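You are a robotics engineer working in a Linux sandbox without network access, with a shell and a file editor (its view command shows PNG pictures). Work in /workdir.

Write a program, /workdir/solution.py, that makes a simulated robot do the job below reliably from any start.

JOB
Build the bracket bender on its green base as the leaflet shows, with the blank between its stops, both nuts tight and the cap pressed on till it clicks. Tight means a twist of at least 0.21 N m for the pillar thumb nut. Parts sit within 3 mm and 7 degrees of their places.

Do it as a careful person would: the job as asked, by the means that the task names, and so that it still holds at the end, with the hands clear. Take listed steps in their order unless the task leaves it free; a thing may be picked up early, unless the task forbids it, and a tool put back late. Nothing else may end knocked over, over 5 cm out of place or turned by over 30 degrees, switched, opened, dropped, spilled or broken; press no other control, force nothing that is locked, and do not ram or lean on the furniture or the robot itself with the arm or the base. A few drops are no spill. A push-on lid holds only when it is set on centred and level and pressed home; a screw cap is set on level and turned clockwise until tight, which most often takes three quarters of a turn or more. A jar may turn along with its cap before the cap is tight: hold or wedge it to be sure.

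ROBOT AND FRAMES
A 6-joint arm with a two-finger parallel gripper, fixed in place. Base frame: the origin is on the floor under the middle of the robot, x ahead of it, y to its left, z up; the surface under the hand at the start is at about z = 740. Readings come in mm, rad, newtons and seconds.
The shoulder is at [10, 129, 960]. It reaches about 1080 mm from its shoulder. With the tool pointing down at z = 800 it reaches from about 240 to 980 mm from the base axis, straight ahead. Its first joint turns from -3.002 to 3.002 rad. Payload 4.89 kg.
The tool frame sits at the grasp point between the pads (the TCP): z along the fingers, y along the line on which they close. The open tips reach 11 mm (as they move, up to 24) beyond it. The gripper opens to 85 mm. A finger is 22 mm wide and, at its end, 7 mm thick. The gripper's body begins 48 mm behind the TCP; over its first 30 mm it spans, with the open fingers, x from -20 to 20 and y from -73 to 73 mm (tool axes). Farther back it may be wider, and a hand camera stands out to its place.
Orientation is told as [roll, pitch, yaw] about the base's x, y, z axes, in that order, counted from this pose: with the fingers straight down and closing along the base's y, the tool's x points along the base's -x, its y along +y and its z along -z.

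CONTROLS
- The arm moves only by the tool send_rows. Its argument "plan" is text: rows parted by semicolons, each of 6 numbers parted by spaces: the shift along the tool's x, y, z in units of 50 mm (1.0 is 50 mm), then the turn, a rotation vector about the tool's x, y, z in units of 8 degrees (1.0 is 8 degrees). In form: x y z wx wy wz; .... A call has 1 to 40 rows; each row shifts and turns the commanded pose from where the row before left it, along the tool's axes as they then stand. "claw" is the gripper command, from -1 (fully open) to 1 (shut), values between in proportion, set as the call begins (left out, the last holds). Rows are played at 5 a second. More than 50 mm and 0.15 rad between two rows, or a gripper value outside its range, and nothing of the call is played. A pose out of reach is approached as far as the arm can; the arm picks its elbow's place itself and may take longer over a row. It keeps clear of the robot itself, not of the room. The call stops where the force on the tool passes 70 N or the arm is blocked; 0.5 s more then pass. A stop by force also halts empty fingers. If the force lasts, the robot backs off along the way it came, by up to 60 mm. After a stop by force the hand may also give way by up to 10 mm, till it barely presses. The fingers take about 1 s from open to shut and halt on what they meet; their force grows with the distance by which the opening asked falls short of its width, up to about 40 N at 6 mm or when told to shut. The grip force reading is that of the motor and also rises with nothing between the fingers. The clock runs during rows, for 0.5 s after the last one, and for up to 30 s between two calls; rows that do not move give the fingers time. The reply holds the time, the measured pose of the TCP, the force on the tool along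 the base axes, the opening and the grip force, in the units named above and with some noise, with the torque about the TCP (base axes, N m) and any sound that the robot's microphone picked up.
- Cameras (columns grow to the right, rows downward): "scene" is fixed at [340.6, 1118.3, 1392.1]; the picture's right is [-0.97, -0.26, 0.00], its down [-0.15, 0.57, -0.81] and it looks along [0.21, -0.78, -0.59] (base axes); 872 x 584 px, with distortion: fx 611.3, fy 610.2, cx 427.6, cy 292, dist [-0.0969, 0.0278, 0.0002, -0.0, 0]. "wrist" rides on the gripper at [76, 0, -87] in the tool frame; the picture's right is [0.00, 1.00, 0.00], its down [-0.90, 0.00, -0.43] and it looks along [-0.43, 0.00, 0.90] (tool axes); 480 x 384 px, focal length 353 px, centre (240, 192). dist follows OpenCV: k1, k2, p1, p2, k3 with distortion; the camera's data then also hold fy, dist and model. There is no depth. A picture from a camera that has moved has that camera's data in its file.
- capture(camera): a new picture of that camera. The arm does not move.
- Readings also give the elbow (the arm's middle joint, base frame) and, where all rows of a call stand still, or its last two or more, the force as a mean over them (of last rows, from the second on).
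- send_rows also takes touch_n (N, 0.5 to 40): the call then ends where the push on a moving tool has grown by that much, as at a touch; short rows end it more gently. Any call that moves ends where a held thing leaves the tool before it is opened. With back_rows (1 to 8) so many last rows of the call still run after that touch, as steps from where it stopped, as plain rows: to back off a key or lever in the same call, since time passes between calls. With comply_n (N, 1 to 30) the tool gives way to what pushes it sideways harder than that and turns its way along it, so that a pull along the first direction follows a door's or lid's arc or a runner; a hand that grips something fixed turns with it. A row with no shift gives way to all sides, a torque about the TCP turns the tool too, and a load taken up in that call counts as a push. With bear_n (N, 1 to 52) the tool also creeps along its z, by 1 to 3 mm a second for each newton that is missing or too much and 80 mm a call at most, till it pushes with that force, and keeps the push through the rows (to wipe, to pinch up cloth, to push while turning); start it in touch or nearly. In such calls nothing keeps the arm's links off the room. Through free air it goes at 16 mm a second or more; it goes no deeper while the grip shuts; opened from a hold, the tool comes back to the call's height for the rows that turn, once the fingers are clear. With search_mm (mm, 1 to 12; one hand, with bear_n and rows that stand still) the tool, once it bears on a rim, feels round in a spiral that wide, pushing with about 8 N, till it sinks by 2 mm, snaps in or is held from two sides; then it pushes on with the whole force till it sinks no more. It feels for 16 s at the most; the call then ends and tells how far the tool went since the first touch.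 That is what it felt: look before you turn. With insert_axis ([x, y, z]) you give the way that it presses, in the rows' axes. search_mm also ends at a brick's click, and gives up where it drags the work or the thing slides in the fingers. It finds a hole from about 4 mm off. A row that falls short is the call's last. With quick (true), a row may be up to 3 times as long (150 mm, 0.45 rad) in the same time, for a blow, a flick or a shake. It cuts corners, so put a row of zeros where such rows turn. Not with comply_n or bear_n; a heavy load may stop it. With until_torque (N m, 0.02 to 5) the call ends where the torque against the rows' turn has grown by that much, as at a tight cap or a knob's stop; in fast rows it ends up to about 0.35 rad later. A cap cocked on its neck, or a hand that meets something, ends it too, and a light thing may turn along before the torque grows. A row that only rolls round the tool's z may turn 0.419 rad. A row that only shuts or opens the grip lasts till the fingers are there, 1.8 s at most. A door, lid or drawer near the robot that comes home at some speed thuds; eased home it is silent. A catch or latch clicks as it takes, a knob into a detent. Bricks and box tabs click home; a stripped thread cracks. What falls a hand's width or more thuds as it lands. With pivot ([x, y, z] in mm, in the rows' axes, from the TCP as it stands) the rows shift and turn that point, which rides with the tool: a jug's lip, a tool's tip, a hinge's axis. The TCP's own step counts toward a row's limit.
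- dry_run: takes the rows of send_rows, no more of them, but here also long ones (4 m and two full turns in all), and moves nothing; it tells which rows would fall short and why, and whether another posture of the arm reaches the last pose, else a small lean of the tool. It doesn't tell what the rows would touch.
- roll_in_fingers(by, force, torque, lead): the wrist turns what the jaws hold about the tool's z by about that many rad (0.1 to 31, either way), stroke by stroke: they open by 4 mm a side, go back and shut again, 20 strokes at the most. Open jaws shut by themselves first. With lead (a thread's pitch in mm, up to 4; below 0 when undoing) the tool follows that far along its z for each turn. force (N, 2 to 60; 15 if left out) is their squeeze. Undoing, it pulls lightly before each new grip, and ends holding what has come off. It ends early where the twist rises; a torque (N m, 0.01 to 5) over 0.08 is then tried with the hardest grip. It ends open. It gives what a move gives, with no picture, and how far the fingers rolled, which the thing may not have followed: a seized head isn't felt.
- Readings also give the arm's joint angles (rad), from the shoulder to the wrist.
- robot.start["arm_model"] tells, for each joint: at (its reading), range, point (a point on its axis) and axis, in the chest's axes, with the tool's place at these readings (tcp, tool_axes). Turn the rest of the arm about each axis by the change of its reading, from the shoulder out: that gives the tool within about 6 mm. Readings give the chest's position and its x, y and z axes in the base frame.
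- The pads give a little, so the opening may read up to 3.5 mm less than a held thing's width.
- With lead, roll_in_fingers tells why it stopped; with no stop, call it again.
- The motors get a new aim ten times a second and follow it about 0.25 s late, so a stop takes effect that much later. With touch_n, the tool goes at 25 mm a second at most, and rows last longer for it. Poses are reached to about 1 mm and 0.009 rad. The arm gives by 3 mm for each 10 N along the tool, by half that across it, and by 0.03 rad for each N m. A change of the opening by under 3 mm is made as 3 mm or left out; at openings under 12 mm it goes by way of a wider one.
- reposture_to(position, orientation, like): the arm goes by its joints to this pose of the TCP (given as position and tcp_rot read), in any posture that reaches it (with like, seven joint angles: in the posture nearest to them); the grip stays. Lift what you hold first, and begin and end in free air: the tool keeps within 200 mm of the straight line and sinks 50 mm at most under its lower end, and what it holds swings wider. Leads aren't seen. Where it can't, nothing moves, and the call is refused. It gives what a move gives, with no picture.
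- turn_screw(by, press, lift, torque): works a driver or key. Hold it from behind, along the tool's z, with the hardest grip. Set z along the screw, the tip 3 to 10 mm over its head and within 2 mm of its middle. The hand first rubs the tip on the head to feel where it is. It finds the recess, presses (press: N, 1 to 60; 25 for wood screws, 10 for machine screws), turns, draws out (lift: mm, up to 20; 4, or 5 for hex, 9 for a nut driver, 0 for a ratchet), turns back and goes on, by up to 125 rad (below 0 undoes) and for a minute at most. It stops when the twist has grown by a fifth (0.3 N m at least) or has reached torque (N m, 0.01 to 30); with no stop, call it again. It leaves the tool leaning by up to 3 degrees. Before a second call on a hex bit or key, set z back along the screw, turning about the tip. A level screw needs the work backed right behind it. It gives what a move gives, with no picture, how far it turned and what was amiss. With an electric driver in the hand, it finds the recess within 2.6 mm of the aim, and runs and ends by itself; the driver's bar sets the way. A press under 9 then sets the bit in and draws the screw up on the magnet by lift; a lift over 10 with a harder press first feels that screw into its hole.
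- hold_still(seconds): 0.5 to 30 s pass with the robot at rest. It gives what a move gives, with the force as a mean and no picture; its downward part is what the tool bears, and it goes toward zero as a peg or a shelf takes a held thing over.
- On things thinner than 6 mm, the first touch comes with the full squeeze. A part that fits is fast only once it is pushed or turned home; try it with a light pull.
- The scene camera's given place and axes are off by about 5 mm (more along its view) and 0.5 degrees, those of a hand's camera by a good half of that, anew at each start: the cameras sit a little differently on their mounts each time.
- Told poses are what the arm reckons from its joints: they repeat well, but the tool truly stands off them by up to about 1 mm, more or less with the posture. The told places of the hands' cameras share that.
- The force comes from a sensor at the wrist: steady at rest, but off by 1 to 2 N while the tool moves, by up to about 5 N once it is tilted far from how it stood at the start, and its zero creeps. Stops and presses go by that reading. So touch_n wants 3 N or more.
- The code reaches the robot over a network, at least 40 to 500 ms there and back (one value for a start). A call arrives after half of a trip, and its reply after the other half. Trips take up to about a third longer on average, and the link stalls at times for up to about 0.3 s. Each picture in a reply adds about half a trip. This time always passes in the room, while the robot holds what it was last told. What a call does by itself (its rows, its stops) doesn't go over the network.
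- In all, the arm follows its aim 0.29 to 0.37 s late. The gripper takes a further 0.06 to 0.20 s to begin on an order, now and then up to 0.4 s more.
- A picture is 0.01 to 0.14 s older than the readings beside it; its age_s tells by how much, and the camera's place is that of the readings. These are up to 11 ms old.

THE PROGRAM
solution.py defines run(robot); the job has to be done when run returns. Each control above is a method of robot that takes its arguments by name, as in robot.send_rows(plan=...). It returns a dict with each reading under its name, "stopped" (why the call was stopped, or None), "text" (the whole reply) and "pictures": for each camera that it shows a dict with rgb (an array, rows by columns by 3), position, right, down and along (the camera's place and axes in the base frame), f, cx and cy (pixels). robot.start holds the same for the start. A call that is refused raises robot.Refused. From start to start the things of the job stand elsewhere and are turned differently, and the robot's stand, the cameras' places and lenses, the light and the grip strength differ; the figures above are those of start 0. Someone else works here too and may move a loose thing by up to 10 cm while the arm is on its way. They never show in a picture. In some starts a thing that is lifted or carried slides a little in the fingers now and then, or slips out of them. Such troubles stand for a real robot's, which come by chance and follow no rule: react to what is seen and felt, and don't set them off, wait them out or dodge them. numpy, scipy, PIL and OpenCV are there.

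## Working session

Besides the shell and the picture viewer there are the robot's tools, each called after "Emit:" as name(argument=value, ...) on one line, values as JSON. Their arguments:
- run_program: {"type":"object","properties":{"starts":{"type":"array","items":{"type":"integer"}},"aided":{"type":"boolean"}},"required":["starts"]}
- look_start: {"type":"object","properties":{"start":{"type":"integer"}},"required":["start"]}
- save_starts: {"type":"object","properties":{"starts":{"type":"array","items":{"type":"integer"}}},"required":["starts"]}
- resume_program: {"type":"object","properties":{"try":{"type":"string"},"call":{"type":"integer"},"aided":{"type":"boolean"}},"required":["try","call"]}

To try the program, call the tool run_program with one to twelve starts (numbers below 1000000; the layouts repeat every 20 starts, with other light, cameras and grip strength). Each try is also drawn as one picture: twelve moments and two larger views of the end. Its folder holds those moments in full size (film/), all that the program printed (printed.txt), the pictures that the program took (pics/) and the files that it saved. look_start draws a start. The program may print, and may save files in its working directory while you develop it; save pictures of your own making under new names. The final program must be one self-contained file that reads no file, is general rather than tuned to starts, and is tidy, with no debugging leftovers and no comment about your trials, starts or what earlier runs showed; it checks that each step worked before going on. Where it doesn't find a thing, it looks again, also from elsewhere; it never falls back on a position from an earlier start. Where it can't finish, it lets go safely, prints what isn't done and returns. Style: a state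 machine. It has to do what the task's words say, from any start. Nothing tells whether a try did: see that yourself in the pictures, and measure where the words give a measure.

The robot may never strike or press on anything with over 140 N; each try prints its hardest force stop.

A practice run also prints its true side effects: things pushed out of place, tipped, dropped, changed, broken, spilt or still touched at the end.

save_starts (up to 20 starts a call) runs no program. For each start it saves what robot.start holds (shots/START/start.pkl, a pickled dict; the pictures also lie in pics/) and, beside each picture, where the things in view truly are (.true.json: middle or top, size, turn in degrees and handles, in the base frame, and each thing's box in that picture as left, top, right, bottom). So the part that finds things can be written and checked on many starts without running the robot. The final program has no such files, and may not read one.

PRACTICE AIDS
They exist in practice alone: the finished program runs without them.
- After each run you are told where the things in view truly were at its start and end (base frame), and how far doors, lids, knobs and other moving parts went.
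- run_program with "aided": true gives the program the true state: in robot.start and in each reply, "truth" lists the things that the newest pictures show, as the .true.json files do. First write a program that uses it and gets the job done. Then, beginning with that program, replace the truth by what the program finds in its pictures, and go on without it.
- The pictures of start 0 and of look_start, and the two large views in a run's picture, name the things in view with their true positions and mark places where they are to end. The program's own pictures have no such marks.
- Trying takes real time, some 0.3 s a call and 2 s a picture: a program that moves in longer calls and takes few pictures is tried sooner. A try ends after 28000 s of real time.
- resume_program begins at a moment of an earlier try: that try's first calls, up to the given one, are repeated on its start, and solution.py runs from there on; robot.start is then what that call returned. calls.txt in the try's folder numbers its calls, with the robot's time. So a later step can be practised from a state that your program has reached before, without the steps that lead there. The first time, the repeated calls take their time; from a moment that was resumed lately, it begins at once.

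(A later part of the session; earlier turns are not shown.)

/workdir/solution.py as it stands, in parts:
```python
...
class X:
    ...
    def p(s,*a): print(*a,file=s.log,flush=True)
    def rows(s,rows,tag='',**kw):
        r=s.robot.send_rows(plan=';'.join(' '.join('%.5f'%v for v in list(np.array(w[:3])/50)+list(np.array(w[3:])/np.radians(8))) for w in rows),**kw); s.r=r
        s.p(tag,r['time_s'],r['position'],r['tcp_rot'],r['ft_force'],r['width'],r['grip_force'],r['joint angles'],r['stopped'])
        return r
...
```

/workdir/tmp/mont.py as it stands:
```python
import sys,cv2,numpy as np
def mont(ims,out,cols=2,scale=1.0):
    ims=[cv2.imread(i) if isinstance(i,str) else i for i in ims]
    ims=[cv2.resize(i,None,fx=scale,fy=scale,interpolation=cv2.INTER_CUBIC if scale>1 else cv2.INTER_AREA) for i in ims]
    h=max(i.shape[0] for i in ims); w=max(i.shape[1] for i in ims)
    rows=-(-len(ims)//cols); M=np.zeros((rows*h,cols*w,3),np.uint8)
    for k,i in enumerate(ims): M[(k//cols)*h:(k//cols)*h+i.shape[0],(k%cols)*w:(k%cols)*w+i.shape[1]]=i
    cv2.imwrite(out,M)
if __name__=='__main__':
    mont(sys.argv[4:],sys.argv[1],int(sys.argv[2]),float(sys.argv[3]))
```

View /workdir/tmp/a.png

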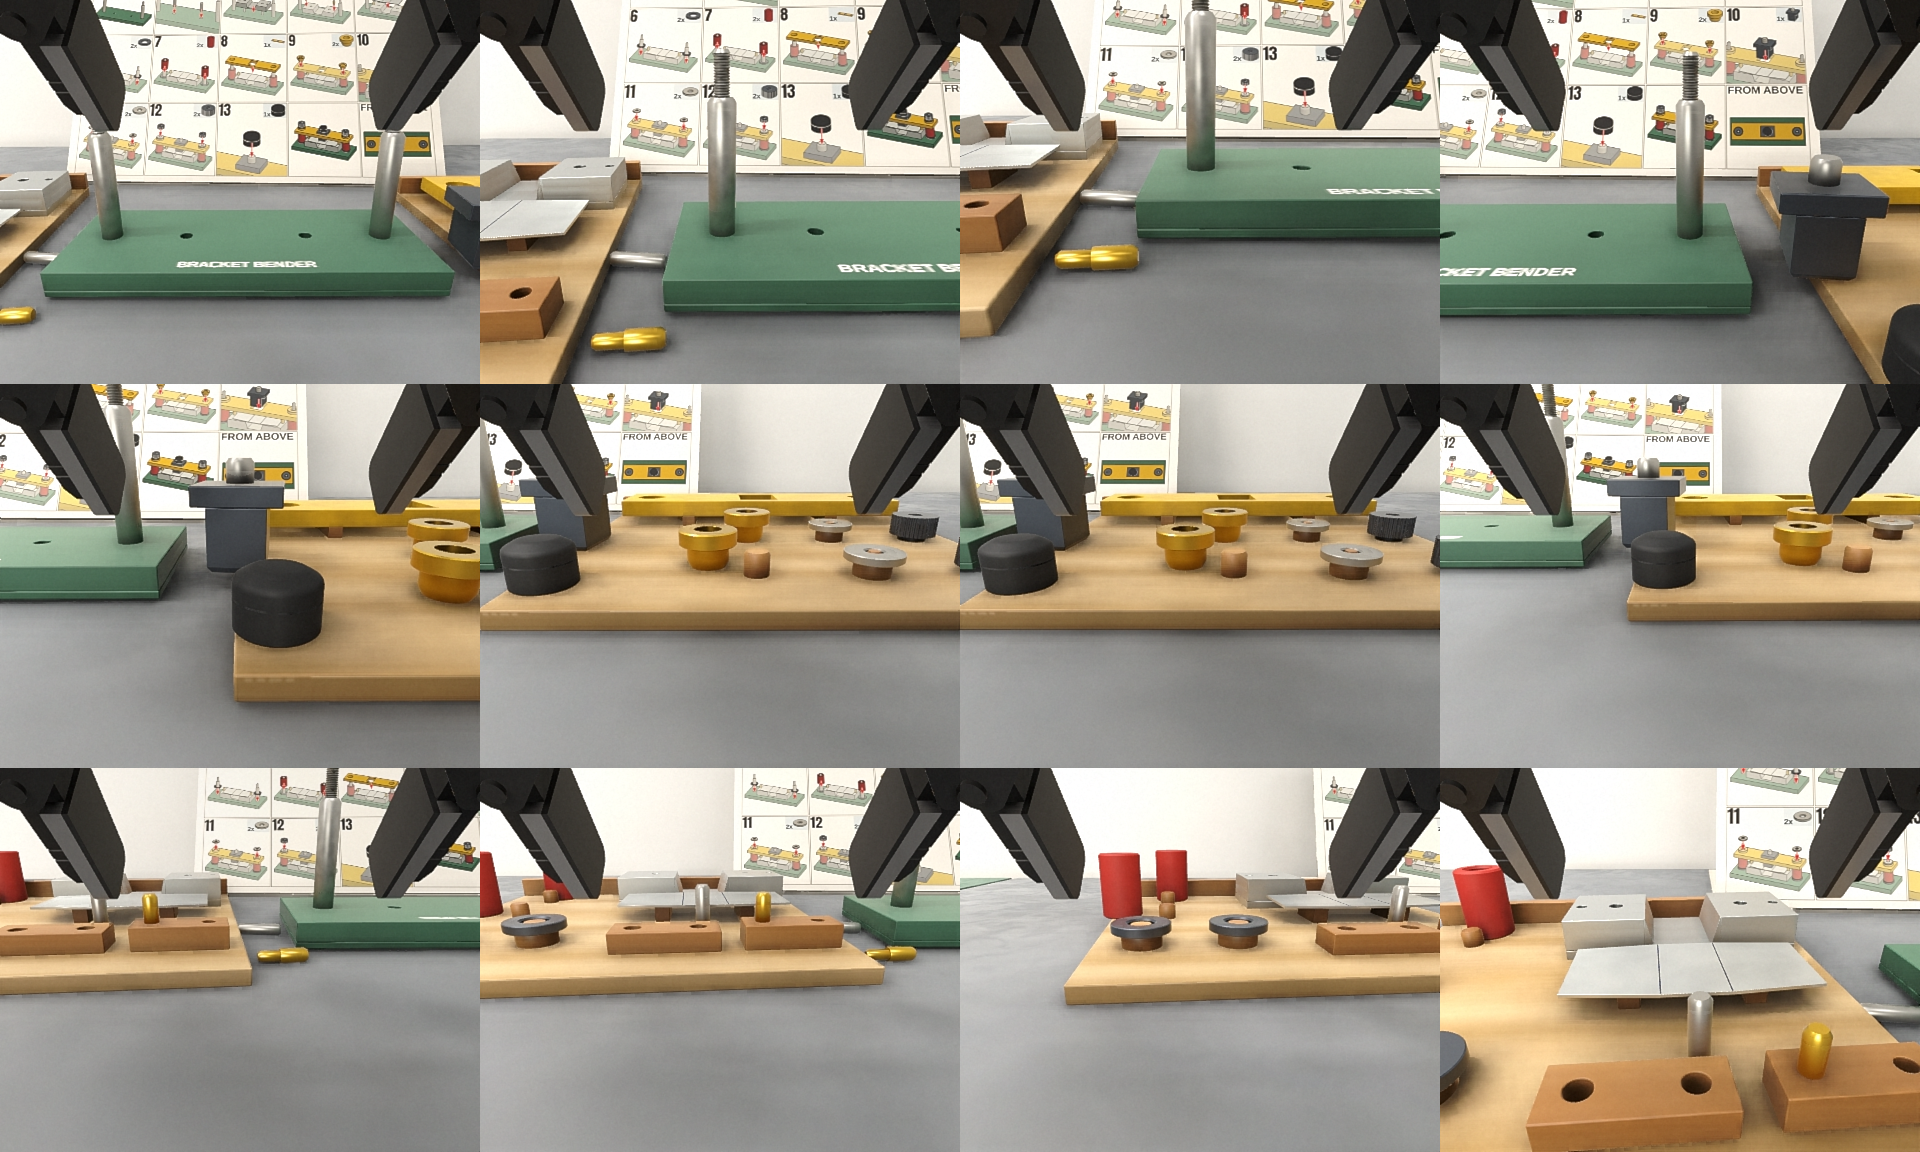

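```bash
cd /workdir; grep -n "\[470" runs/007_start0/log.txt | cut -c1-330 | head -3
rm src/geo.py
cat > src/00_head.py <<'E'
"""Builds the bracket bender as its leaflet shows.

Units are mm, rad and N. A pose is a 4 x 4 matrix in the robot's base frame.
Things are found by laying the edges of their drawings over the pictures.
"""
import itertools

import cv2
import numpy as np
from scipy.spatial.transform import Rotation

cv2.setNumThreads(1)

# ---------------------------------------------------------------- geometry

UP = np.array([0.0, 0.0, 1.0])
DOWN = np.diag([-1.0, 1.0, -1.0, 1.0])


def shift(x=0.0, y=0.0, z=0.0):
    pose = np.eye(4)
    pose[:3, 3] = x, y, z
    return pose


def turn(x=0.0, y=0.0, z=0.0):
    """The pose of a turn by this rotation vector."""
    pose = np.eye(4)
    pose[:3, :3] = cv2.Rodrigues(np.array([x, y, z], float))[0]
    return pose


def inverse(pose):
    back = np.eye(4)
    back[:3, :3] = pose[:3, :3].T
    back[:3, 3] = -pose[:3, :3].T @ pose[:3, 3]
    return back


def carry(pose, points):
    return np.asarray(points) @ pose[:3, :3].T + pose[:3, 3]


def rotvec(pose):
    return Rotation.from_matrix(pose[:3, :3]).as_rotvec()


def unit(v):
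    return v / (np.linalg.norm(v, axis=-1, keepdims=True) + 1e-12)


def wrap(angle, period=2 * np.pi):
    return (angle + period / 2) % period - period / 2


def heading(pose, axis=0):
    return np.arctan2(pose[1, axis], pose[0, axis])


def lean(pose):
    """The angle between a pose's z axis and the vertical."""
    return np.arccos(np.clip(pose[2, 2], -1, 1))


def apart(a, b):
    """The level distance between two poses."""
    return np.linalg.norm(a[:2, 3] - b[:2, 3])


def nudged(pose, step, about):
    """The pose after a shift and a turn about a point, both along the base axes."""
    return shift(*(about + step[:3])) @ turn(*step[3:]) @ shift(*-about) @ pose


def hand_down(x, y, z, yaw=0.0):
    return shift(x, y, z) @ turn(z=yaw) @ DOWN

E
cat > src/10_shapes.py <<'E'

# ---------------------------------------------------------------- shapes

class Round:
    """An upright cylinder or cone frustum."""

    def __init__(self, radius, z0, z1, top=None, x=0.0, y=0.0):
        self.r0, self.r1 = radius, radius if top is None else top
        self.z0, self.z1, self.x, self.y = z0, z1, x, y

    def distance(self, p):
        z = p[..., 2]
        radius = self.r0
        if self.r1 != self.r0:
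            radius = np.interp(z, (self.z0, self.z1), (self.r0, self.r1))
        side = np.hypot(p[..., 0] - self.x, p[..., 1] - self.y) - radius
        return np.maximum(side, np.maximum(self.z0 - z, z - self.z1))

    def rim(self, radius, z, count):
        a = np.arange(count) * 2 * np.pi / count
        return (np.c_[self.x + radius * np.cos(a), self.y + radius * np.sin(a), np.full(count, z)],
                np.c_[-np.sin(a), np.cos(a), np.zeros(count)])

    def edges(self):
        return [self.rim(r, z, int(14 + 2 * r)) for r, z in ((self.r0, self.z0), (self.r1, self.z1))]

    def outline(self, eye):
        """Points on the two lines along which the wall turns away from the eye."""
        dx, dy = eye[0] - self.x, eye[1] - self.y
        far = np.hypot(dx, dy)
        if self.r0 != self.r1 or far < 1.05 * self.r0 or self.z1 - self.z0 < 3:
            return np.zeros((0, 3))
        z = spread(self.z0, self.z1, 2.0)
        a = np.repeat(np.arctan2(dy, dx) + np.arccos(self.r0 / far) * np.array([-1, 1]), len(z))
        return np.c_[self.x + self.r0 * np.cos(a), self.y + self.r0 * np.sin(a), np.tile(z, 2)]

    def skin(self):
        count = int(8 + self.r0)
        rings = [(np.interp(z, (self.z0, self.z1), (self.r0, self.r1)), z) for z in spread(self.z0, self.z1, 5.0)]
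        for radius, z in ((self.r0, self.z0), (self.r1, self.z1)):
            rings += [(r, z) for r in spread(0, radius, 2.5)]
        return np.vstack([self.rim(r, z, count)[0] for r, z in rings])


class Prism:
    """An upright prism over a convex outline, given anticlockwise."""

    def __init__(self, corners, z0, z1):
        self.corners, self.z0, self.z1 = np.array(corners, float), z0, z1
        along = unit(np.roll(self.corners, -1, 0) - self.corners)
        self.normals = np.c_[along[:, 1], -along[:, 0]]
        self.offsets = (self.normals * self.corners).sum(1)

    def distance(self, p):
        far = np.maximum(self.z0 - p[..., 2], p[..., 2] - self.z1)
        for (nx, ny), offset in zip(self.normals, self.offsets):
            far = np.maximum(far, p[..., 0] * nx + p[..., 1] * ny - offset)
        return far

    def edges(self):
        lines = []
        for a, b in zip(self.corners, np.roll(self.corners, -1, 0)):
            lines += [([*a, self.z0], [*b, self.z0]), ([*a, self.z1], [*b, self.z1]), ([*a, self.z0], [*a, self.z1])]
        found = []
        for a, b in np.array(lines):
            length = np.linalg.norm(b - a)
            if length > 3:
                s = spread(0, length, 2.0 + length / 50)
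                found.append((a + np.outer(s, unit(b - a)), np.tile(unit(b - a), (len(s), 1))))
        return found

    def outline(self, eye):
        return np.zeros((0, 3))

    def skin(self):
        low, high = self.corners.min(0), self.corners.max(0)
        gap = 3.0 + (high - low).max() / 20
        grid = list(itertools.product(spread(low[0], high[0], gap), spread(low[1], high[1], gap)))
        points = [[*q, z] for q in grid for z in (self.z0, self.z1)]
        for a, b in zip(self.corners, np.roll(self.corners, -1, 0)):
            points += [[*(a + s * unit(b - a)), z] for s in spread(0, np.linalg.norm(b - a), gap)
                       for z in spread(self.z0, self.z1, gap)]
        return np.array(points)


def spread(low, high, gap):
    """The middles of about gap-long pieces of a range."""
    count = max(1, int(round((high - low) / gap)))
    return low + (np.arange(count) + 0.5) * (high - low) / count


def block(x0, x1, y0, y1, z0, z1):
    return Prism([(x0, y0), (x1, y0), (x1, y1), (x0, y1)], z0, z1)


def slab(length, width, z0, z1):
    return block(-length / 2, length / 2, -width / 2, width / 2, z0, z1)


def turned(profile, x=0.0, y=0.0):
    """The frusta of a lathe part whose (radius, height) corners are listed from the foot up."""
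    return [Round(r0, z0, z1, r1, x, y) for (r0, z0), (r1, z1) in zip(profile, profile[1:]) if z1 > z0]


class Shape:
    """Solids less cuts, with sample points on its creases and on its skin."""

    def __init__(self, solids, cuts=()):
        self.solids, self.cuts = list(solids), list(cuts)
        pieces = self.solids + self.cuts
        points, tangents = map(np.vstack, zip(*(edge for piece in pieces for edge in piece.edges())))
        first = np.unique(np.round(points, 2) + 0.0, axis=0, return_index=True)[1]
        points, tangents = points[first], tangents[first]
        u = unit(np.cross(tangents, [0.31, 0.52, 0.8]))
        v = np.cross(tangents, u)
        a = np.linspace(0, 2 * np.pi, 48, endpoint=False)[:, None, None]
        filled = (self.distance(points + 0.15 * (u * np.cos(a) + v * np.sin(a))) < 0).mean(0)
        crease = (filled > 0.1) & (filled < 0.9) & (abs(filled - 0.5) > 0.07)
        self.points, self.tangents = points[crease], tangents[crease]
        skin = np.vstack([piece.skin() for piece in self.solids])
        around = self.distance(skin + 0.2 * np.vstack([np.eye(3), -np.eye(3)])[:, None])
        self.skin = skin[(around.max(0) > 0) & (around.min(0) < 0)]
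        self.hull = np.vstack([self.points, self.skin])
        self.low, self.high = self.hull.min(0), self.hull.max(0)
        self.middle = (self.low + self.high) / 2
        self.size = np.linalg.norm(self.hull - self.middle, axis=1).max()

    def distance(self, p):
        """About how far the points lie outside the shape; below zero inside."""
        far = self.solids[0].distance(p)
        for solid in self.solids[1:]:
            far = np.minimum(far, solid.distance(p))
        for cut in self.cuts:
            far = np.maximum(far, -cut.distance(p))
        return far

    def hides(self, points, eye):
        """Which of the points this shape hides from the eye (all in the shape's own frame)."""
        rays = unit(eye - points)
        with np.errstate(divide="ignore", invalid="ignore"):
            a, b = (self.low - points) / rays, (self.high - points) / rays
        enter = np.maximum(np.nanmax(np.minimum(a, b), 1), 0.5)
        leave = np.minimum(np.nanmin(np.maximum(a, b), 1), np.linalg.norm(eye - points, axis=1))
        hidden = np.zeros(len(points), bool)
        crossing = leave > enter
        if crossing.any():
            share = np.linspace(0.01, 1, 20)[:, None] ** 1.6
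            depth = enter[crossing] + share * (leave - enter)[crossing]
            hidden[crossing] = (self.distance(points[crossing] + depth[..., None] * rays[crossing]) < -0.04).any(0)
        return hidden

    def edges(self, eye):
        """The creases and outlines that face the eye: points and their tangents."""
        outline = np.vstack([solid.outline(eye) for solid in self.solids])
        outline = outline[self.distance(outline) > -0.05]
        points = np.vstack([self.points, outline])
        tangents = np.vstack([self.tangents, np.tile(UP, (len(outline), 1))])
        seen = ~self.hides(points, eye)
        return points[seen], tangents[seen]

E
cat > src/30_view.py <<'E'

# ---------------------------------------------------------------- pictures

def camera_pose(picture):
    pose = shift(*picture["position"])
    u, _, vt = np.linalg.svd(np.array([picture["right"], picture["down"], picture["along"]], float).T)
    pose[:3, :3] = u @ vt
    return pose


class View:
    """A picture with the pose of its camera and the things that stand in its way."""

    def __init__(self, picture, pose, screens=()):
        self.rgb = np.ascontiguousarray(picture["rgb"])
        self.pose, self.screens = pose, list(screens)
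        self.focal = np.array([picture["f"], picture.get("fy", picture["f"])])
        self.centre = np.array([picture["cx"], picture["cy"]]) - 0.5
        self.dist = picture.get("dist")
        self.height, self.width = self.rgb.shape[:2]

    @property
    def eye(self):
        return self.pose[:3, 3]

    def project(self, points):
        local = (points - self.eye) @ self.pose[:3, :3]
        flat = local[..., :2] / np.maximum(local[..., 2:], 1.0)
        if self.dist is not None:
            r2 = np.minimum((flat ** 2).sum(-1, keepdims=True), 2.0)
            flat = flat * (1 + r2 * (self.dist[0] + r2 * (self.dist[1] + r2 * self.dist[4])))
        return flat * self.focal + self.centre

    def on_plane(self, pixels, z):
        """Where the rays through these pixels meet the level plane at height z."""
        flat = bent = (np.asarray(pixels, float) - self.centre) / self.focal
        for _ in range(0 if self.dist is None else 6):
            r2 = (flat ** 2).sum(-1, keepdims=True)
            flat = bent / (1 + r2 * (self.dist[0] + r2 * (self.dist[1] + r2 * self.dist[4])))
        rays = np.concatenate([flat, np.ones_like(flat[..., :1])], -1) @ self.pose[:3, :3].T
        return self.eye + rays * (z - self.eye[2]) / np.minimum(rays[..., 2:], -0.02)

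    def inside(self, pixels, margin=2):
        return ((pixels >= margin) & (pixels <= np.array([self.width, self.height]) - 1 - margin)).all(-1)

    def shows(self, points, others=()):
        """Which of the points lie in the picture with nothing in front of them."""
        seen = self.inside(self.project(points))
        if not seen.any():
            return seen
        middle = points[seen].mean(0)
        size = np.linalg.norm(points[seen] - middle, axis=1).max()
        ray = self.eye - middle
        for shape, pose in itertools.chain(self.screens, others):
            offset = carry(pose, shape.middle) - middle
            off_ray = np.linalg.norm(offset - ray * np.clip(offset @ ray / (ray @ ray), 0, 1))
            if off_ray < size + shape.size and seen.any():
                back = inverse(pose)
                seen[seen] = ~shape.hides(carry(back, points[seen]), carry(back, self.eye))
        return seen

    def sample(self, image, pixels):
        return cv2.remap(image, pixels[..., 0].astype(np.float32), pixels[..., 1].astype(np.float32),
                         cv2.INTER_LINEAR, borderMode=cv2.BORDER_REPLICATE)

    def edges_of(self, shape, pose, others=()):
        """The visible edge points of a shape, and the edges' normals in the picture."""
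        points, tangents = shape.edges(carry(inverse(pose), self.eye))
        points, tangents = carry(pose, points), tangents @ pose[:3, :3].T
        seen = self.shows(points, others)
        points, tangents = points[seen], tangents[seen]
        along = unit(self.project(points + 0.1 * tangents) - self.project(points))
        return points, along[:, ::-1] * [1, -1]

    def find_edges(self, points, normals, reach):
        """How far along each normal the picture's edge lies (px), and how strong it is."""
        offsets = np.arange(-np.ceil(reach) - 1.5, np.ceil(reach) + 1.6, 0.5)
        pixels = self.project(points)[:, None] + offsets[:, None] * normals[:, None]
        along = 0.7 * normals[:, None, ::-1] * [1, -1]
        colour = sum(self.sample(self.rgb, pixels + k * along).astype(np.float32) for k in (-1, 0, 1))
        colour = np.log(colour / 3 + 30)
        slope = np.linalg.norm(colour[:, 3:] - colour[:, :-3], axis=2)
        before, here, after = slope[:, :-2], slope[:, 1:-1], slope[:, 2:]
        peak = (here > before) & (here >= after)
        where = offsets[2:-3] + 0.25 + 0.25 * (before - after) / np.minimum(before - 2 * here + after, -1e-6) * peak
        merit = peak * here / (here + 0.15) * np.exp(-(where / reach) ** 2) * (abs(where) <= reach)
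        rows, best = np.arange(len(points)), merit.argmax(1)
        return where[rows, best], here[rows, best] * (merit[rows, best] > 0)

    def levers(self, points, normals, about):
        """How each edge point moves along its normal (px) per shift and per turn about a point."""
        here = self.project(points)
        pull = np.stack([((self.project(points + 0.05 * e) - here) * normals).sum(1) for e in np.eye(3)], 1) / 0.05
        return np.hstack([pull, np.cross(points - about, pull)])


def trust(miss, strength, reach):
    """The weight of each found edge in a fit."""
    return strength ** 2 / (strength ** 2 + 0.08 ** 2) / (1 + (miss / (0.25 + reach / 4)) ** 2)

E
cat > build.sh <<'E'
#!/bin/bash
cd /workdir; cat src/[0-9]*.py > tmp/bb.py
E
chmod +x build.sh
```

```text
13:go [470  60 800] 36.2 [478.3, 78.8, 800.6] [-0.003, -0.794, 0.004] [-2.4, 1.0, -2.0] 85.3 0.0 [-0.234, 0.778, 0.0, 2.752, 4.311, 1.405, -0.169] None
14:go [470 -10 800] 37.6 [477.8, 77.4, 800.5] [-0.003, -0.794, 0.004] [-2.2, 1.0, -1.5] 85.3 0.0 [-0.241, 0.782, 0.0, 2.756, 4.318, 1.401, -0.173] None
15:go [470 150 800] 39.4 [470.7, 150.1, 800.2] [0.0, -0.803, -0.002] [-2.2, 0.2, -1.9] 85.3 0.0 [0.066, 0.747, 0.0, 2.684, 4.232, 1.62, 0.047] None
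```

```bash
cd /workdir; ./build.sh; cat > tmp/meas.py <<'E'
import sys,pickle,glob; sys.path.insert(0,'tmp')
from bb import *
from mont import mont
from scipy.spatial import cKDTree
np.set_printoptions(precision=2,suppress=True,linewidth=160)
MOUNT=shift(76,0,-87); MOUNT[:3,:3]=np.array([[0,1,0],[-.9025,0,-.4307],[-.4307,0,.9025]]).T
def tipof(w): return np.interp(w,[0,9,17,30,42.5,64,85.3],[24.4,24.7,24.7,23.9,22.9,18.4,11.1])
FING=Shape([block(-11,11,0,7,-37.5,0),block(-12,12,5,18,-60,-8),block(-20,20,-5,30,-80,-42)])
def load(f,cal=np.eye(4)):
    d=pickle.load(open(f,'rb')); P=camera_pose(d); w=d['reading']['width']
    tool=P@inverse(MOUNT)
    v=View(d,P@cal,[(FING,tool@turn(z=a)@shift(0,w/2,tipof(w))) for a in (0,np.pi)]); v.told=P; v.d=d; v.tool=tool; v.w=w; v.name=f
    return v
def draw(v,things,scale=3,crop=True,size=None):
    pts=[v.project(v.edges_of(s,p)[0]) for s,p in things]; pts=np.vstack(pts)
    im=cv2.resize(v.rgb[:,:,::-1],None,fx=scale,fy=scale,interpolation=cv2.INTER_CUBIC)
    for q in (pts+.5)*scale-.5: cv2.circle(im,(int(round(q[0])),int(round(q[1]))),1,(255,0,255),-1)
    if crop and len(pts):
        lo=np.maximum(((pts.min(0)-8)*scale).astype(int),0); hi=((pts.max(0)+8)*scale).astype(int); im=im[lo[1]:hi[1],lo[0]:hi[0]]
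    if size: 
        k=size/max(im.shape[:2]); im=cv2.resize(im,None,fx=k,fy=k,interpolation=cv2.INTER_AREA)
    return im
def calstep(s): return shift(*s[:3])@turn(*(np.array(s[3:])/200))
def fitp(views,make,par,free,reaches=(6,4,3,2,1.5,1.2,1.2),quiet=False):
    """make(par)->list of (shape,pose); c0..c5 camera offsets"""
    par=dict(par)
    def setcal(p):
        if 'c0' in p:
            for v in views: v.pose=v.told@calstep([p['c%d'%i] for i in range(6)])
    for reach in reaches:
        setcal(par); things=make(par); obs=[]
        for v in views:
            for k,(s,p) in enumerate(things):
                P,N=v.edges_of(s,p)
                if len(P)<3: continue
                m,st=v.find_edges(P,N,reach); obs.append((v,k,P,N,m,trust(m,st,reach)))
        J=[]
        for name in free:
            q=dict(par); q[name]+=0.02; th=make(q) if name[0]!='c' or not name[1].isdigit() else things; col=[]
            for v,k,P,N,m,w in obs:
                setcal(par); u0=v.project(P); setcal(q); s,p=th[k]
                if th is things: P2=P
                else:
                    P2=carry(p,s.edges(carry(inverse(p),v.eye))[0]); d,i=cKDTree(P2).query(P); P2=np.where(d[:,None]<0.2,P2[i],P)
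                col.append(((v.project(P2)-u0)*N).sum(1)/0.02)
            J.append(np.concatenate(col))
        J=np.array(J).T; m=np.concatenate([o[4] for o in obs]); w=np.concatenate([o[5] for o in obs])
        st=np.linalg.solve(J.T@(J*w[:,None])+0.02*np.eye(len(free)),J.T@(w*m))
        for n,s in zip(free,st): par[n]+=s
    setcal(par)
    if not quiet: print('rms %.2f w %.2f'%(np.sqrt((w*m*m).sum()/w.sum()),w.mean()),' '.join('%s=%.2f'%(n,par[n]) for n in free))
    return par
def pose(p): return shift(p['x'],p['y'],p['z'])@turn(z=p.get('a',0)/100)
E
cat > tmp/m1.py <<'E'
from meas import *
def base(p):
    sol=[slab(p['L'],p['W'],-14,0)]
    for s in(-1,1): sol+=turned([(p['r'],0),(p['r'],p['h1']),(p['r']-1.2,p['h1']+1.6)],x=s*p['px'])+turned([(p['rt'],p['h1']+1.6),(p['rt'],p['h2']-1.2),(p['rt']-1,p['h2'])],x=s*p['px'])
    return [(Shape(sol,[Round(p['rh'],-12,1,x=s*p['hx']) for s in(-1,1)]),pose(p))]
vs=[load(f'runs/007_start0/{n}.pkl') for n in 'cal0 cal1 cal2 cal3 cal4 s0 s1 s2 s3 s4 s8'.split()]
p=dict(x=600,y=325,z=756,a=-157.08,L=230,W=92,r=7,h1=66,h2=92,rt=4,px=88,hx=40,rh=4.3,**{'c%d'%i:0 for i in range(6)})
C=['c%d'%i for i in range(6)]
p=fitp(vs,base,p,['x','y','z','a']+C,reaches=(12,10,8,6,4))
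p=fitp(vs,base,p,['x','y','z','a','L','W','r','h1','h2','rt','px','hx','rh']+C)
pickle.dump(p,open('tmp/cal0.pkl','wb'))
mont([draw(vs[i],base(p),2,size=700) for i in (0,1,5,6)],'tmp/a.png',2)
E
python3 tmp/m1.py
```

```text
rms 1.04 w 0.44 x=601.21 y=325.08 z=760.02 a=-158.96 c0=-0.13 c1=7.05 c2=-1.51 c3=6.02 c4=1.38 c5=1.84
rms 0.43 w 0.34 x=601.13 y=324.79 z=759.17 a=-158.93 L=229.27 W=91.80 r=6.76 h1=63.87 h2=89.99 rt=3.75 px=88.80 hx=38.89 rh=3.73 c0=0.87 c1=3.59 c2=0.84 c3=4.25 c4=0.65 c5=2.17
```

View /workdir/tmp/a.png

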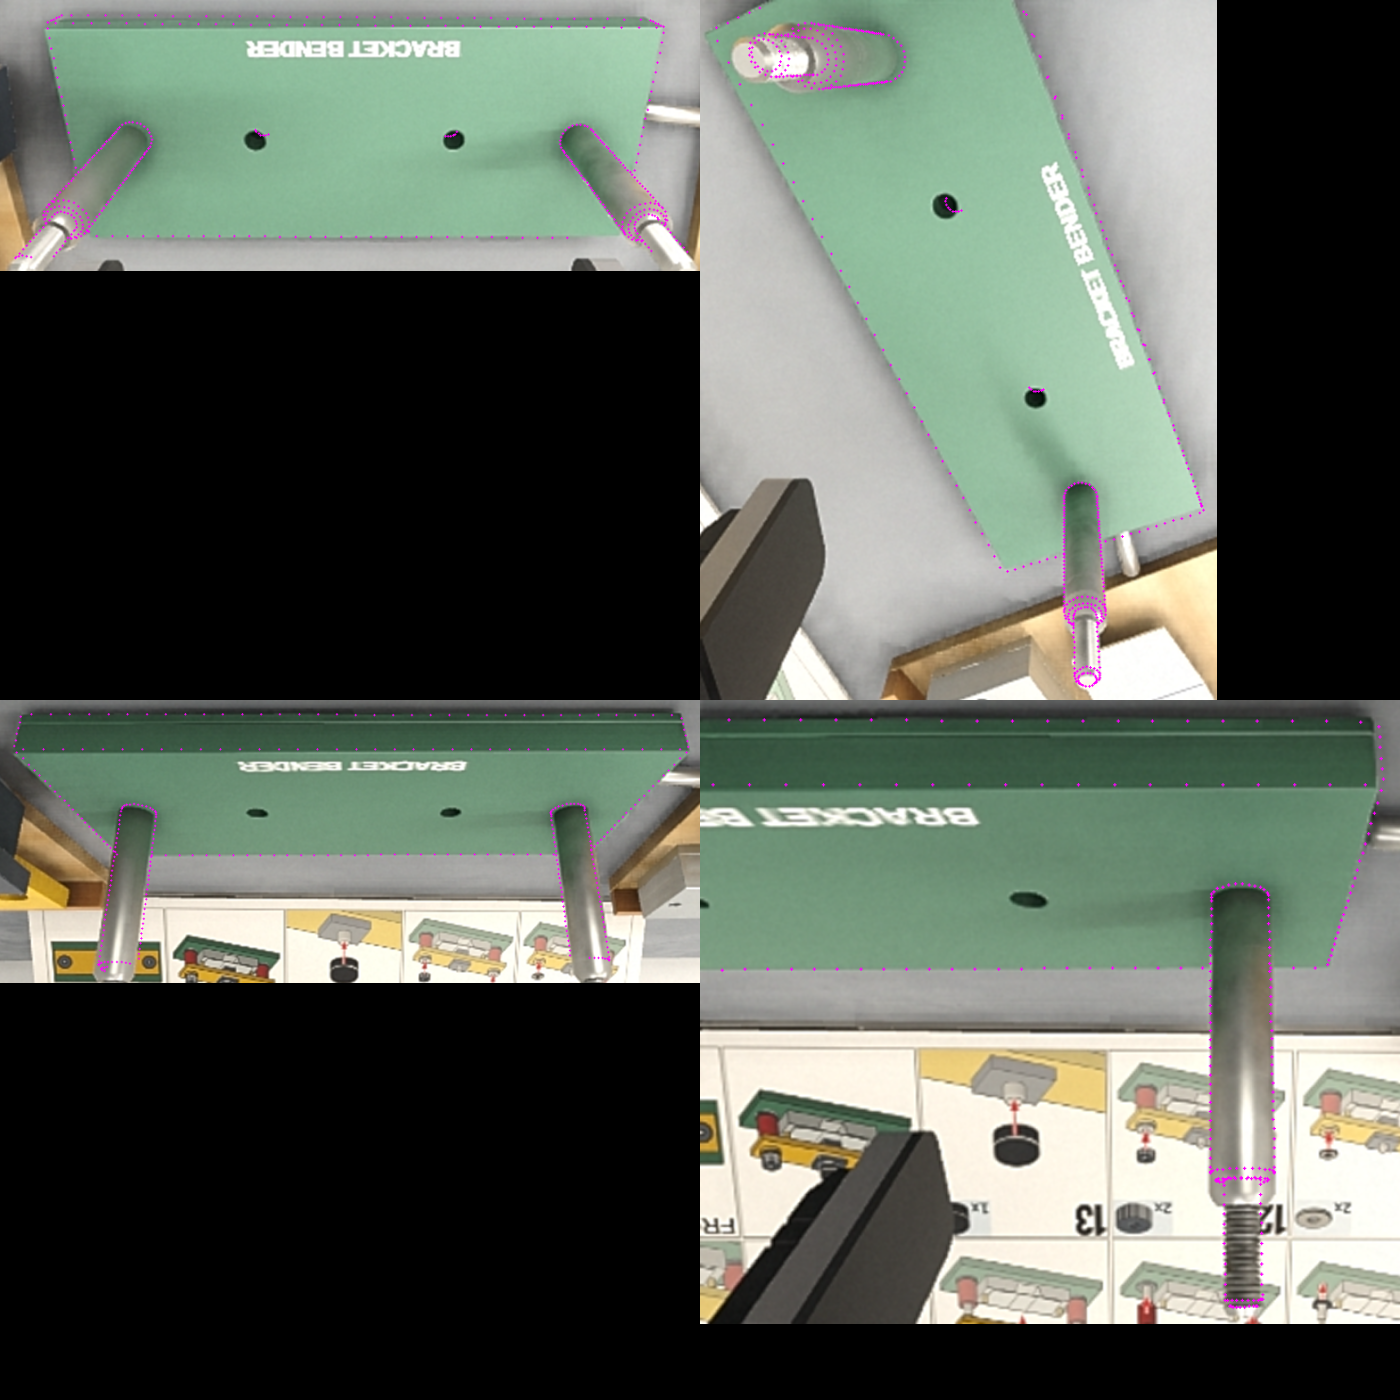

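```bash
cd /workdir; sed -i "s/-12,1,x=/-12,0,x=/; s/p\['W'\],-14,0/p['W'],-p['H'],0/; s/h1=66/h1=68.5,H=16/; s/'L','W','r'/'L','W','H','r'/; s/reaches=(12,10,8,6,4)/reaches=(12,12,10,10,8,8,6,6,4,4,3,3)/" tmp/m1.py; sed -i "s/^mont.*/mont([draw(vs[i],base(p),2,size=600) for i in (1,6)],'tmp\/a.png',2)/" tmp/m1.py; python3 tmp/m1.py
```

```text
rms 0.85 w 0.47 x=601.40 y=324.94 z=760.99 a=-157.86 c0=0.32 c1=4.11 c2=0.10 c3=3.95 c4=1.64 c5=1.58
rms 0.33 w 0.61 x=601.48 y=324.74 z=759.01 a=-157.31 L=229.45 W=91.79 H=15.50 r=6.84 h1=68.20 h2=90.40 rt=3.98 px=90.02 hx=39.98 rh=4.02 c0=2.49 c1=-0.16 c2=0.54 c3=1.49 c4=-0.02 c5=0.94
```

View /workdir/tmp/a.png

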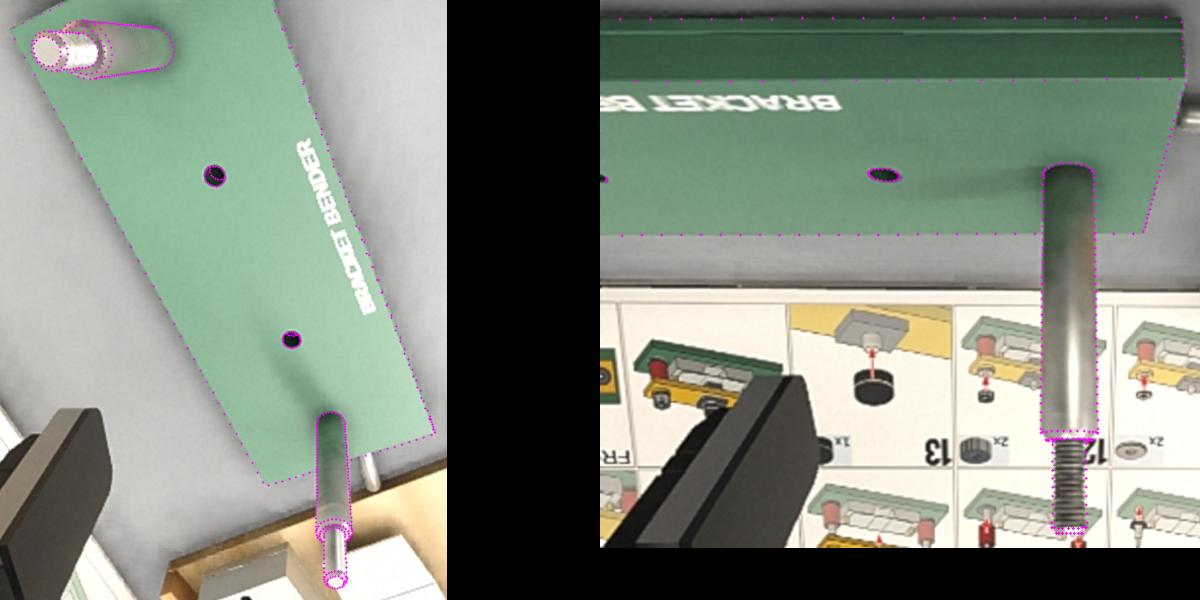

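```bash
cd /workdir; cat > tmp/m2.py <<'E'
from meas import *
def base(p):
    sol=[slab(229.6,91.8,-18,0)]
    for s in(-1,1): sol+=turned([(6.9,0),(6.9,68.4),(5.8,70)],x=s*90)+turned([(4,70),(4,88.8),(3,90)],x=s*90)
    return [(Shape(sol,[Round(4.1,-15,0,x=s*40) for s in(-1,1)]),pose(p))]
C=['c%d'%i for i in range(6)]
vs=[load(f'runs/007_start0/{n}.pkl') for n in 'cal0 cal1 cal2 cal3 cal4 s0 s1 s2 s3 s4 s8'.split()]
p=pickle.load(open('tmp/cal0.pkl','rb'))
p=fitp(vs[:5],base,p,['x','y','z','a']+C,reaches=(3,2,2,1.5,1.5,1.2,1.2,1.2))
q=fitp(vs,base,p,['x','y','z','a']+C,reaches=(3,2,2,1.5,1.5,1.2,1.2,1.2))
for v in vs:
    v.pose=v.told@calstep([p[c] for c in C]); print(v.name[-8:],end=' '); fitp([v],base,{k:p[k] for k in 'xyza'},list('xyza'),reaches=(3,2,1.5,1.2))
pickle.dump(p,open('tmp/cal0b.pkl','wb'))
cal=calstep([p[c] for c in C])
ims=[]
for f in ['runs/005_start0/claw0.pkl','runs/005_start0/claw2.pkl','runs/005_start0/claw4.pkl']:
    v=load(f,cal); v.screens=[]
    def fing(p): 
        S=Shape([block(p['x0'],p['x1'],0,p['t'],-p['l'],0)])
        return [(S,v.tool@shift(0,p['y'],0)@turn(z=a)@shift(0,p['w']/2,p['tip'])) if a==0 else (Shape([block(p['x0'],p['x1'],-p['t'],0,-p['l'],0)]),v.tool@shift(0,p['y']-p['w']/2,p['tip'])) for a in(0,1)]
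    g=dict(x0=-11,x1=11,t=7.5,l=37.5,w=v.w,y=0,tip=tipof(v.w)); print(g)
    g=fitp([v],fing,g,['x0','x1','t','l','w','y','tip'],reaches=(6,5,4,3,2,1.5))
    ims.append(draw(v,fing(g),3,size=900))
mont(ims[::2],'tmp/a.png',2)
E
python3 tmp/m2.py
```

```text
rms 0.33 w 0.58 x=601.35 y=327.51 z=766.40 a=-146.47 c0=-5.65 c1=2.84 c2=-5.99 c3=1.25 c4=9.16 c5=-18.63
rms 0.36 w 0.43 x=601.36 y=327.49 z=766.55 a=-146.61 c0=-5.61 c1=2.92 c2=-6.13 c3=1.26 c4=9.10 c5=-18.37
cal0.pkl rms 0.33 w 0.59 x=601.34 y=327.47 z=766.37 a=-146.52
cal1.pkl rms 0.35 w 0.58 x=601.35 y=327.47 z=766.22 a=-146.41
cal2.pkl rms 0.33 w 0.59 x=601.23 y=327.54 z=766.55 a=-146.47
cal3.pkl rms 0.32 w 0.58 x=601.37 y=327.54 z=766.36 a=-146.41
cal4.pkl rms 0.30 w 0.60 x=601.45 y=327.52 z=766.47 a=-146.48
0/s0.pkl rms 0.50 w 0.20 x=601.71 y=327.52 z=766.19 a=-146.68
0/s1.pkl rms 0.45 w 0.21 x=601.81 y=327.67 z=766.36 a=-145.99
0/s2.pkl rms 0.45 w 0.18 x=602.15 y=327.74 z=766.39 a=-145.79
0/s3.pkl rms 0.46 w 0.18 x=601.23 y=327.40 z=766.58 a=-145.71
0/s4.pkl rms 0.46 w 0.23 x=601.49 y=327.72 z=766.18 a=-146.14
0/s8.pkl rms 0.52 w 0.15 x=602.78 y=327.53 z=766.33 a=-145.71
{'x0': -11, 'x1': 11, 't': 7.5, 'l': 37.5, 'w': 85.3, 'y': 0, 'tip': np.float64(11.1)}
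rms 0.44 w 0.20 x0=-12.56 x1=11.23 t=7.79 l=35.43 w=86.26 y=0.88 tip=9.86
{'x0': -11, 'x1': 11, 't': 7.5, 'l': 37.5, 'w': 42.5, 'y': 0, 'tip': np.float64(22.9)}
rms 0.41 w 0.37 x0=-10.57 x1=9.31 t=6.03 l=35.77 w=44.93 y=0.27 tip=22.00
{'x0': -11, 'x1': 11, 't': 7.5, 'l': 37.5, 'w': 17.3, 'y': 0, 'tip': np.float64(24.681538461538462)}
rms 0.42 w 0.34 x0=-8.12 x1=9.39 t=7.16 l=39.00 w=18.68 y=0.06 tip=25.21
```

View /workdir/tmp/a.png

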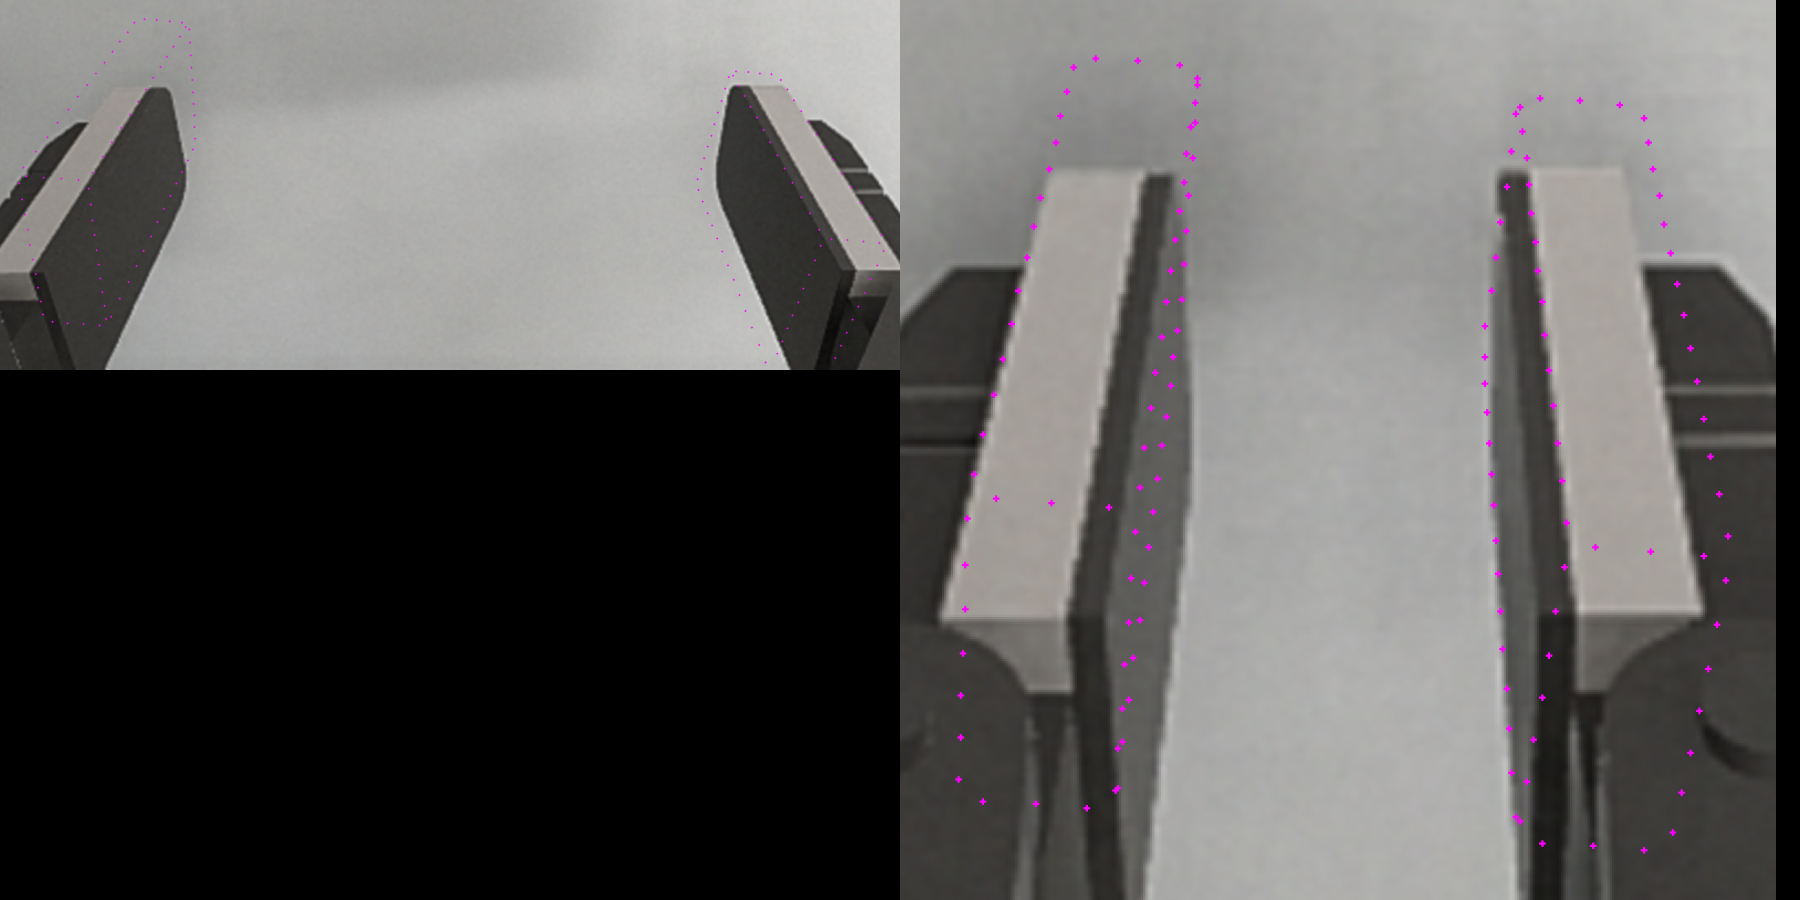

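```bash
cd /workdir; python3 - <<'E'
s=open('tmp/m2.py').read()
s=s.replace("p=fitp(vs[:5],base,p,['x','y','z','a']+C,reaches=(3,2,2,1.5,1.5,1.2,1.2,1.2))\nq=","p=")
a=s.index("    def fing"); b=s.index("    g=dict")
s=s[:a]+'''    def fing(p):
        out=[]
        for sg in (1,-1):
            for (u,w) in ((0,p['t1']),(p['t1'],p['t'])):
                pass
            S=Shape([block(p['x0'],p['x1'],*sorted((0,sg*p['t'])),-p['l'],0)])
            ex=np.c_[np.full(14,p['x1']),np.full(14,sg*p['t1']),np.linspace(-p['l']+2,-2,14)]
            S.points=np.vstack([S.points,ex]); S.tangents=np.vstack([S.tangents,np.tile(UP,(14,1))])
            out.append((S,v.tool@shift(0,p['y']+sg*p['w']/2,p['tip'])))
        return out
'''+s[b:]
s=s.replace("t=7.5,","t=7,t1=1.5,").replace("'t','l'","'t','t1','l'").replace("size=900","size=700").replace("(6,5,4,3,2,1.5)","(3,3,2,2,1.5,1.5)")
open('tmp/m2.py','w').write(s)
E
python3 tmp/m2.py
```

```text
rms 0.35 w 0.58 x=601.53 y=324.76 z=759.09 a=-157.28 c0=2.53 c1=-0.11 c2=0.53 c3=1.49 c4=-0.05 c5=0.89
cal0.pkl rms 0.32 w 0.59 x=601.55 y=324.65 z=759.02 a=-157.30
cal1.pkl rms 0.35 w 0.58 x=601.54 y=324.66 z=758.89 a=-157.17
cal2.pkl rms 0.33 w 0.59 x=601.38 y=324.74 z=759.19 a=-157.30
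cal3.pkl rms 0.32 w 0.58 x=601.61 y=324.77 z=759.07 a=-157.17
cal4.pkl rms 0.30 w 0.60 x=601.63 y=324.79 z=759.15 a=-157.33
0/s0.pkl rms 0.34 w 0.66 x=601.37 y=324.87 z=759.20 a=-157.28
0/s1.pkl rms 0.33 w 0.62 x=601.57 y=324.81 z=759.02 a=-157.32
0/s2.pkl rms 0.33 w 0.63 x=601.92 y=324.75 z=758.84 a=-157.30
0/s3.pkl rms 0.36 w 0.56 x=601.64 y=324.74 z=758.97 a=-157.22
0/s4.pkl rms 0.33 w 0.58 x=602.40 y=325.08 z=758.94 a=-157.12
0/s8.pkl rms 0.30 w 0.67 x=602.55 y=324.47 z=759.06 a=-157.83
{'x0': -11, 'x1': 11, 't': 7, 't1': 1.5, 'l': 37.5, 'w': 85.3, 'y': 0, 'tip': np.float64(11.1)}
rms 0.21 w 0.71 x0=-11.38 x1=10.34 t=6.67 t1=1.47 l=37.17 w=85.34 y=-0.14 tip=10.42
{'x0': -11, 'x1': 11, 't': 7, 't1': 1.5, 'l': 37.5, 'w': 42.5, 'y': 0, 'tip': np.float64(22.9)}
rms 0.17 w 0.74 x0=-11.66 x1=10.13 t=6.70 t1=1.48 l=37.20 w=42.51 y=-0.14 tip=21.97
{'x0': -11, 'x1': 11, 't': 7, 't1': 1.5, 'l': 37.5, 'w': 17.3, 'y': 0, 'tip': np.float64(24.681538461538462)}
rms 0.19 w 0.75 x0=-11.17 x1=10.49 t=6.64 t1=1.46 l=37.79 w=17.39 y=-0.13 tip=24.16
```

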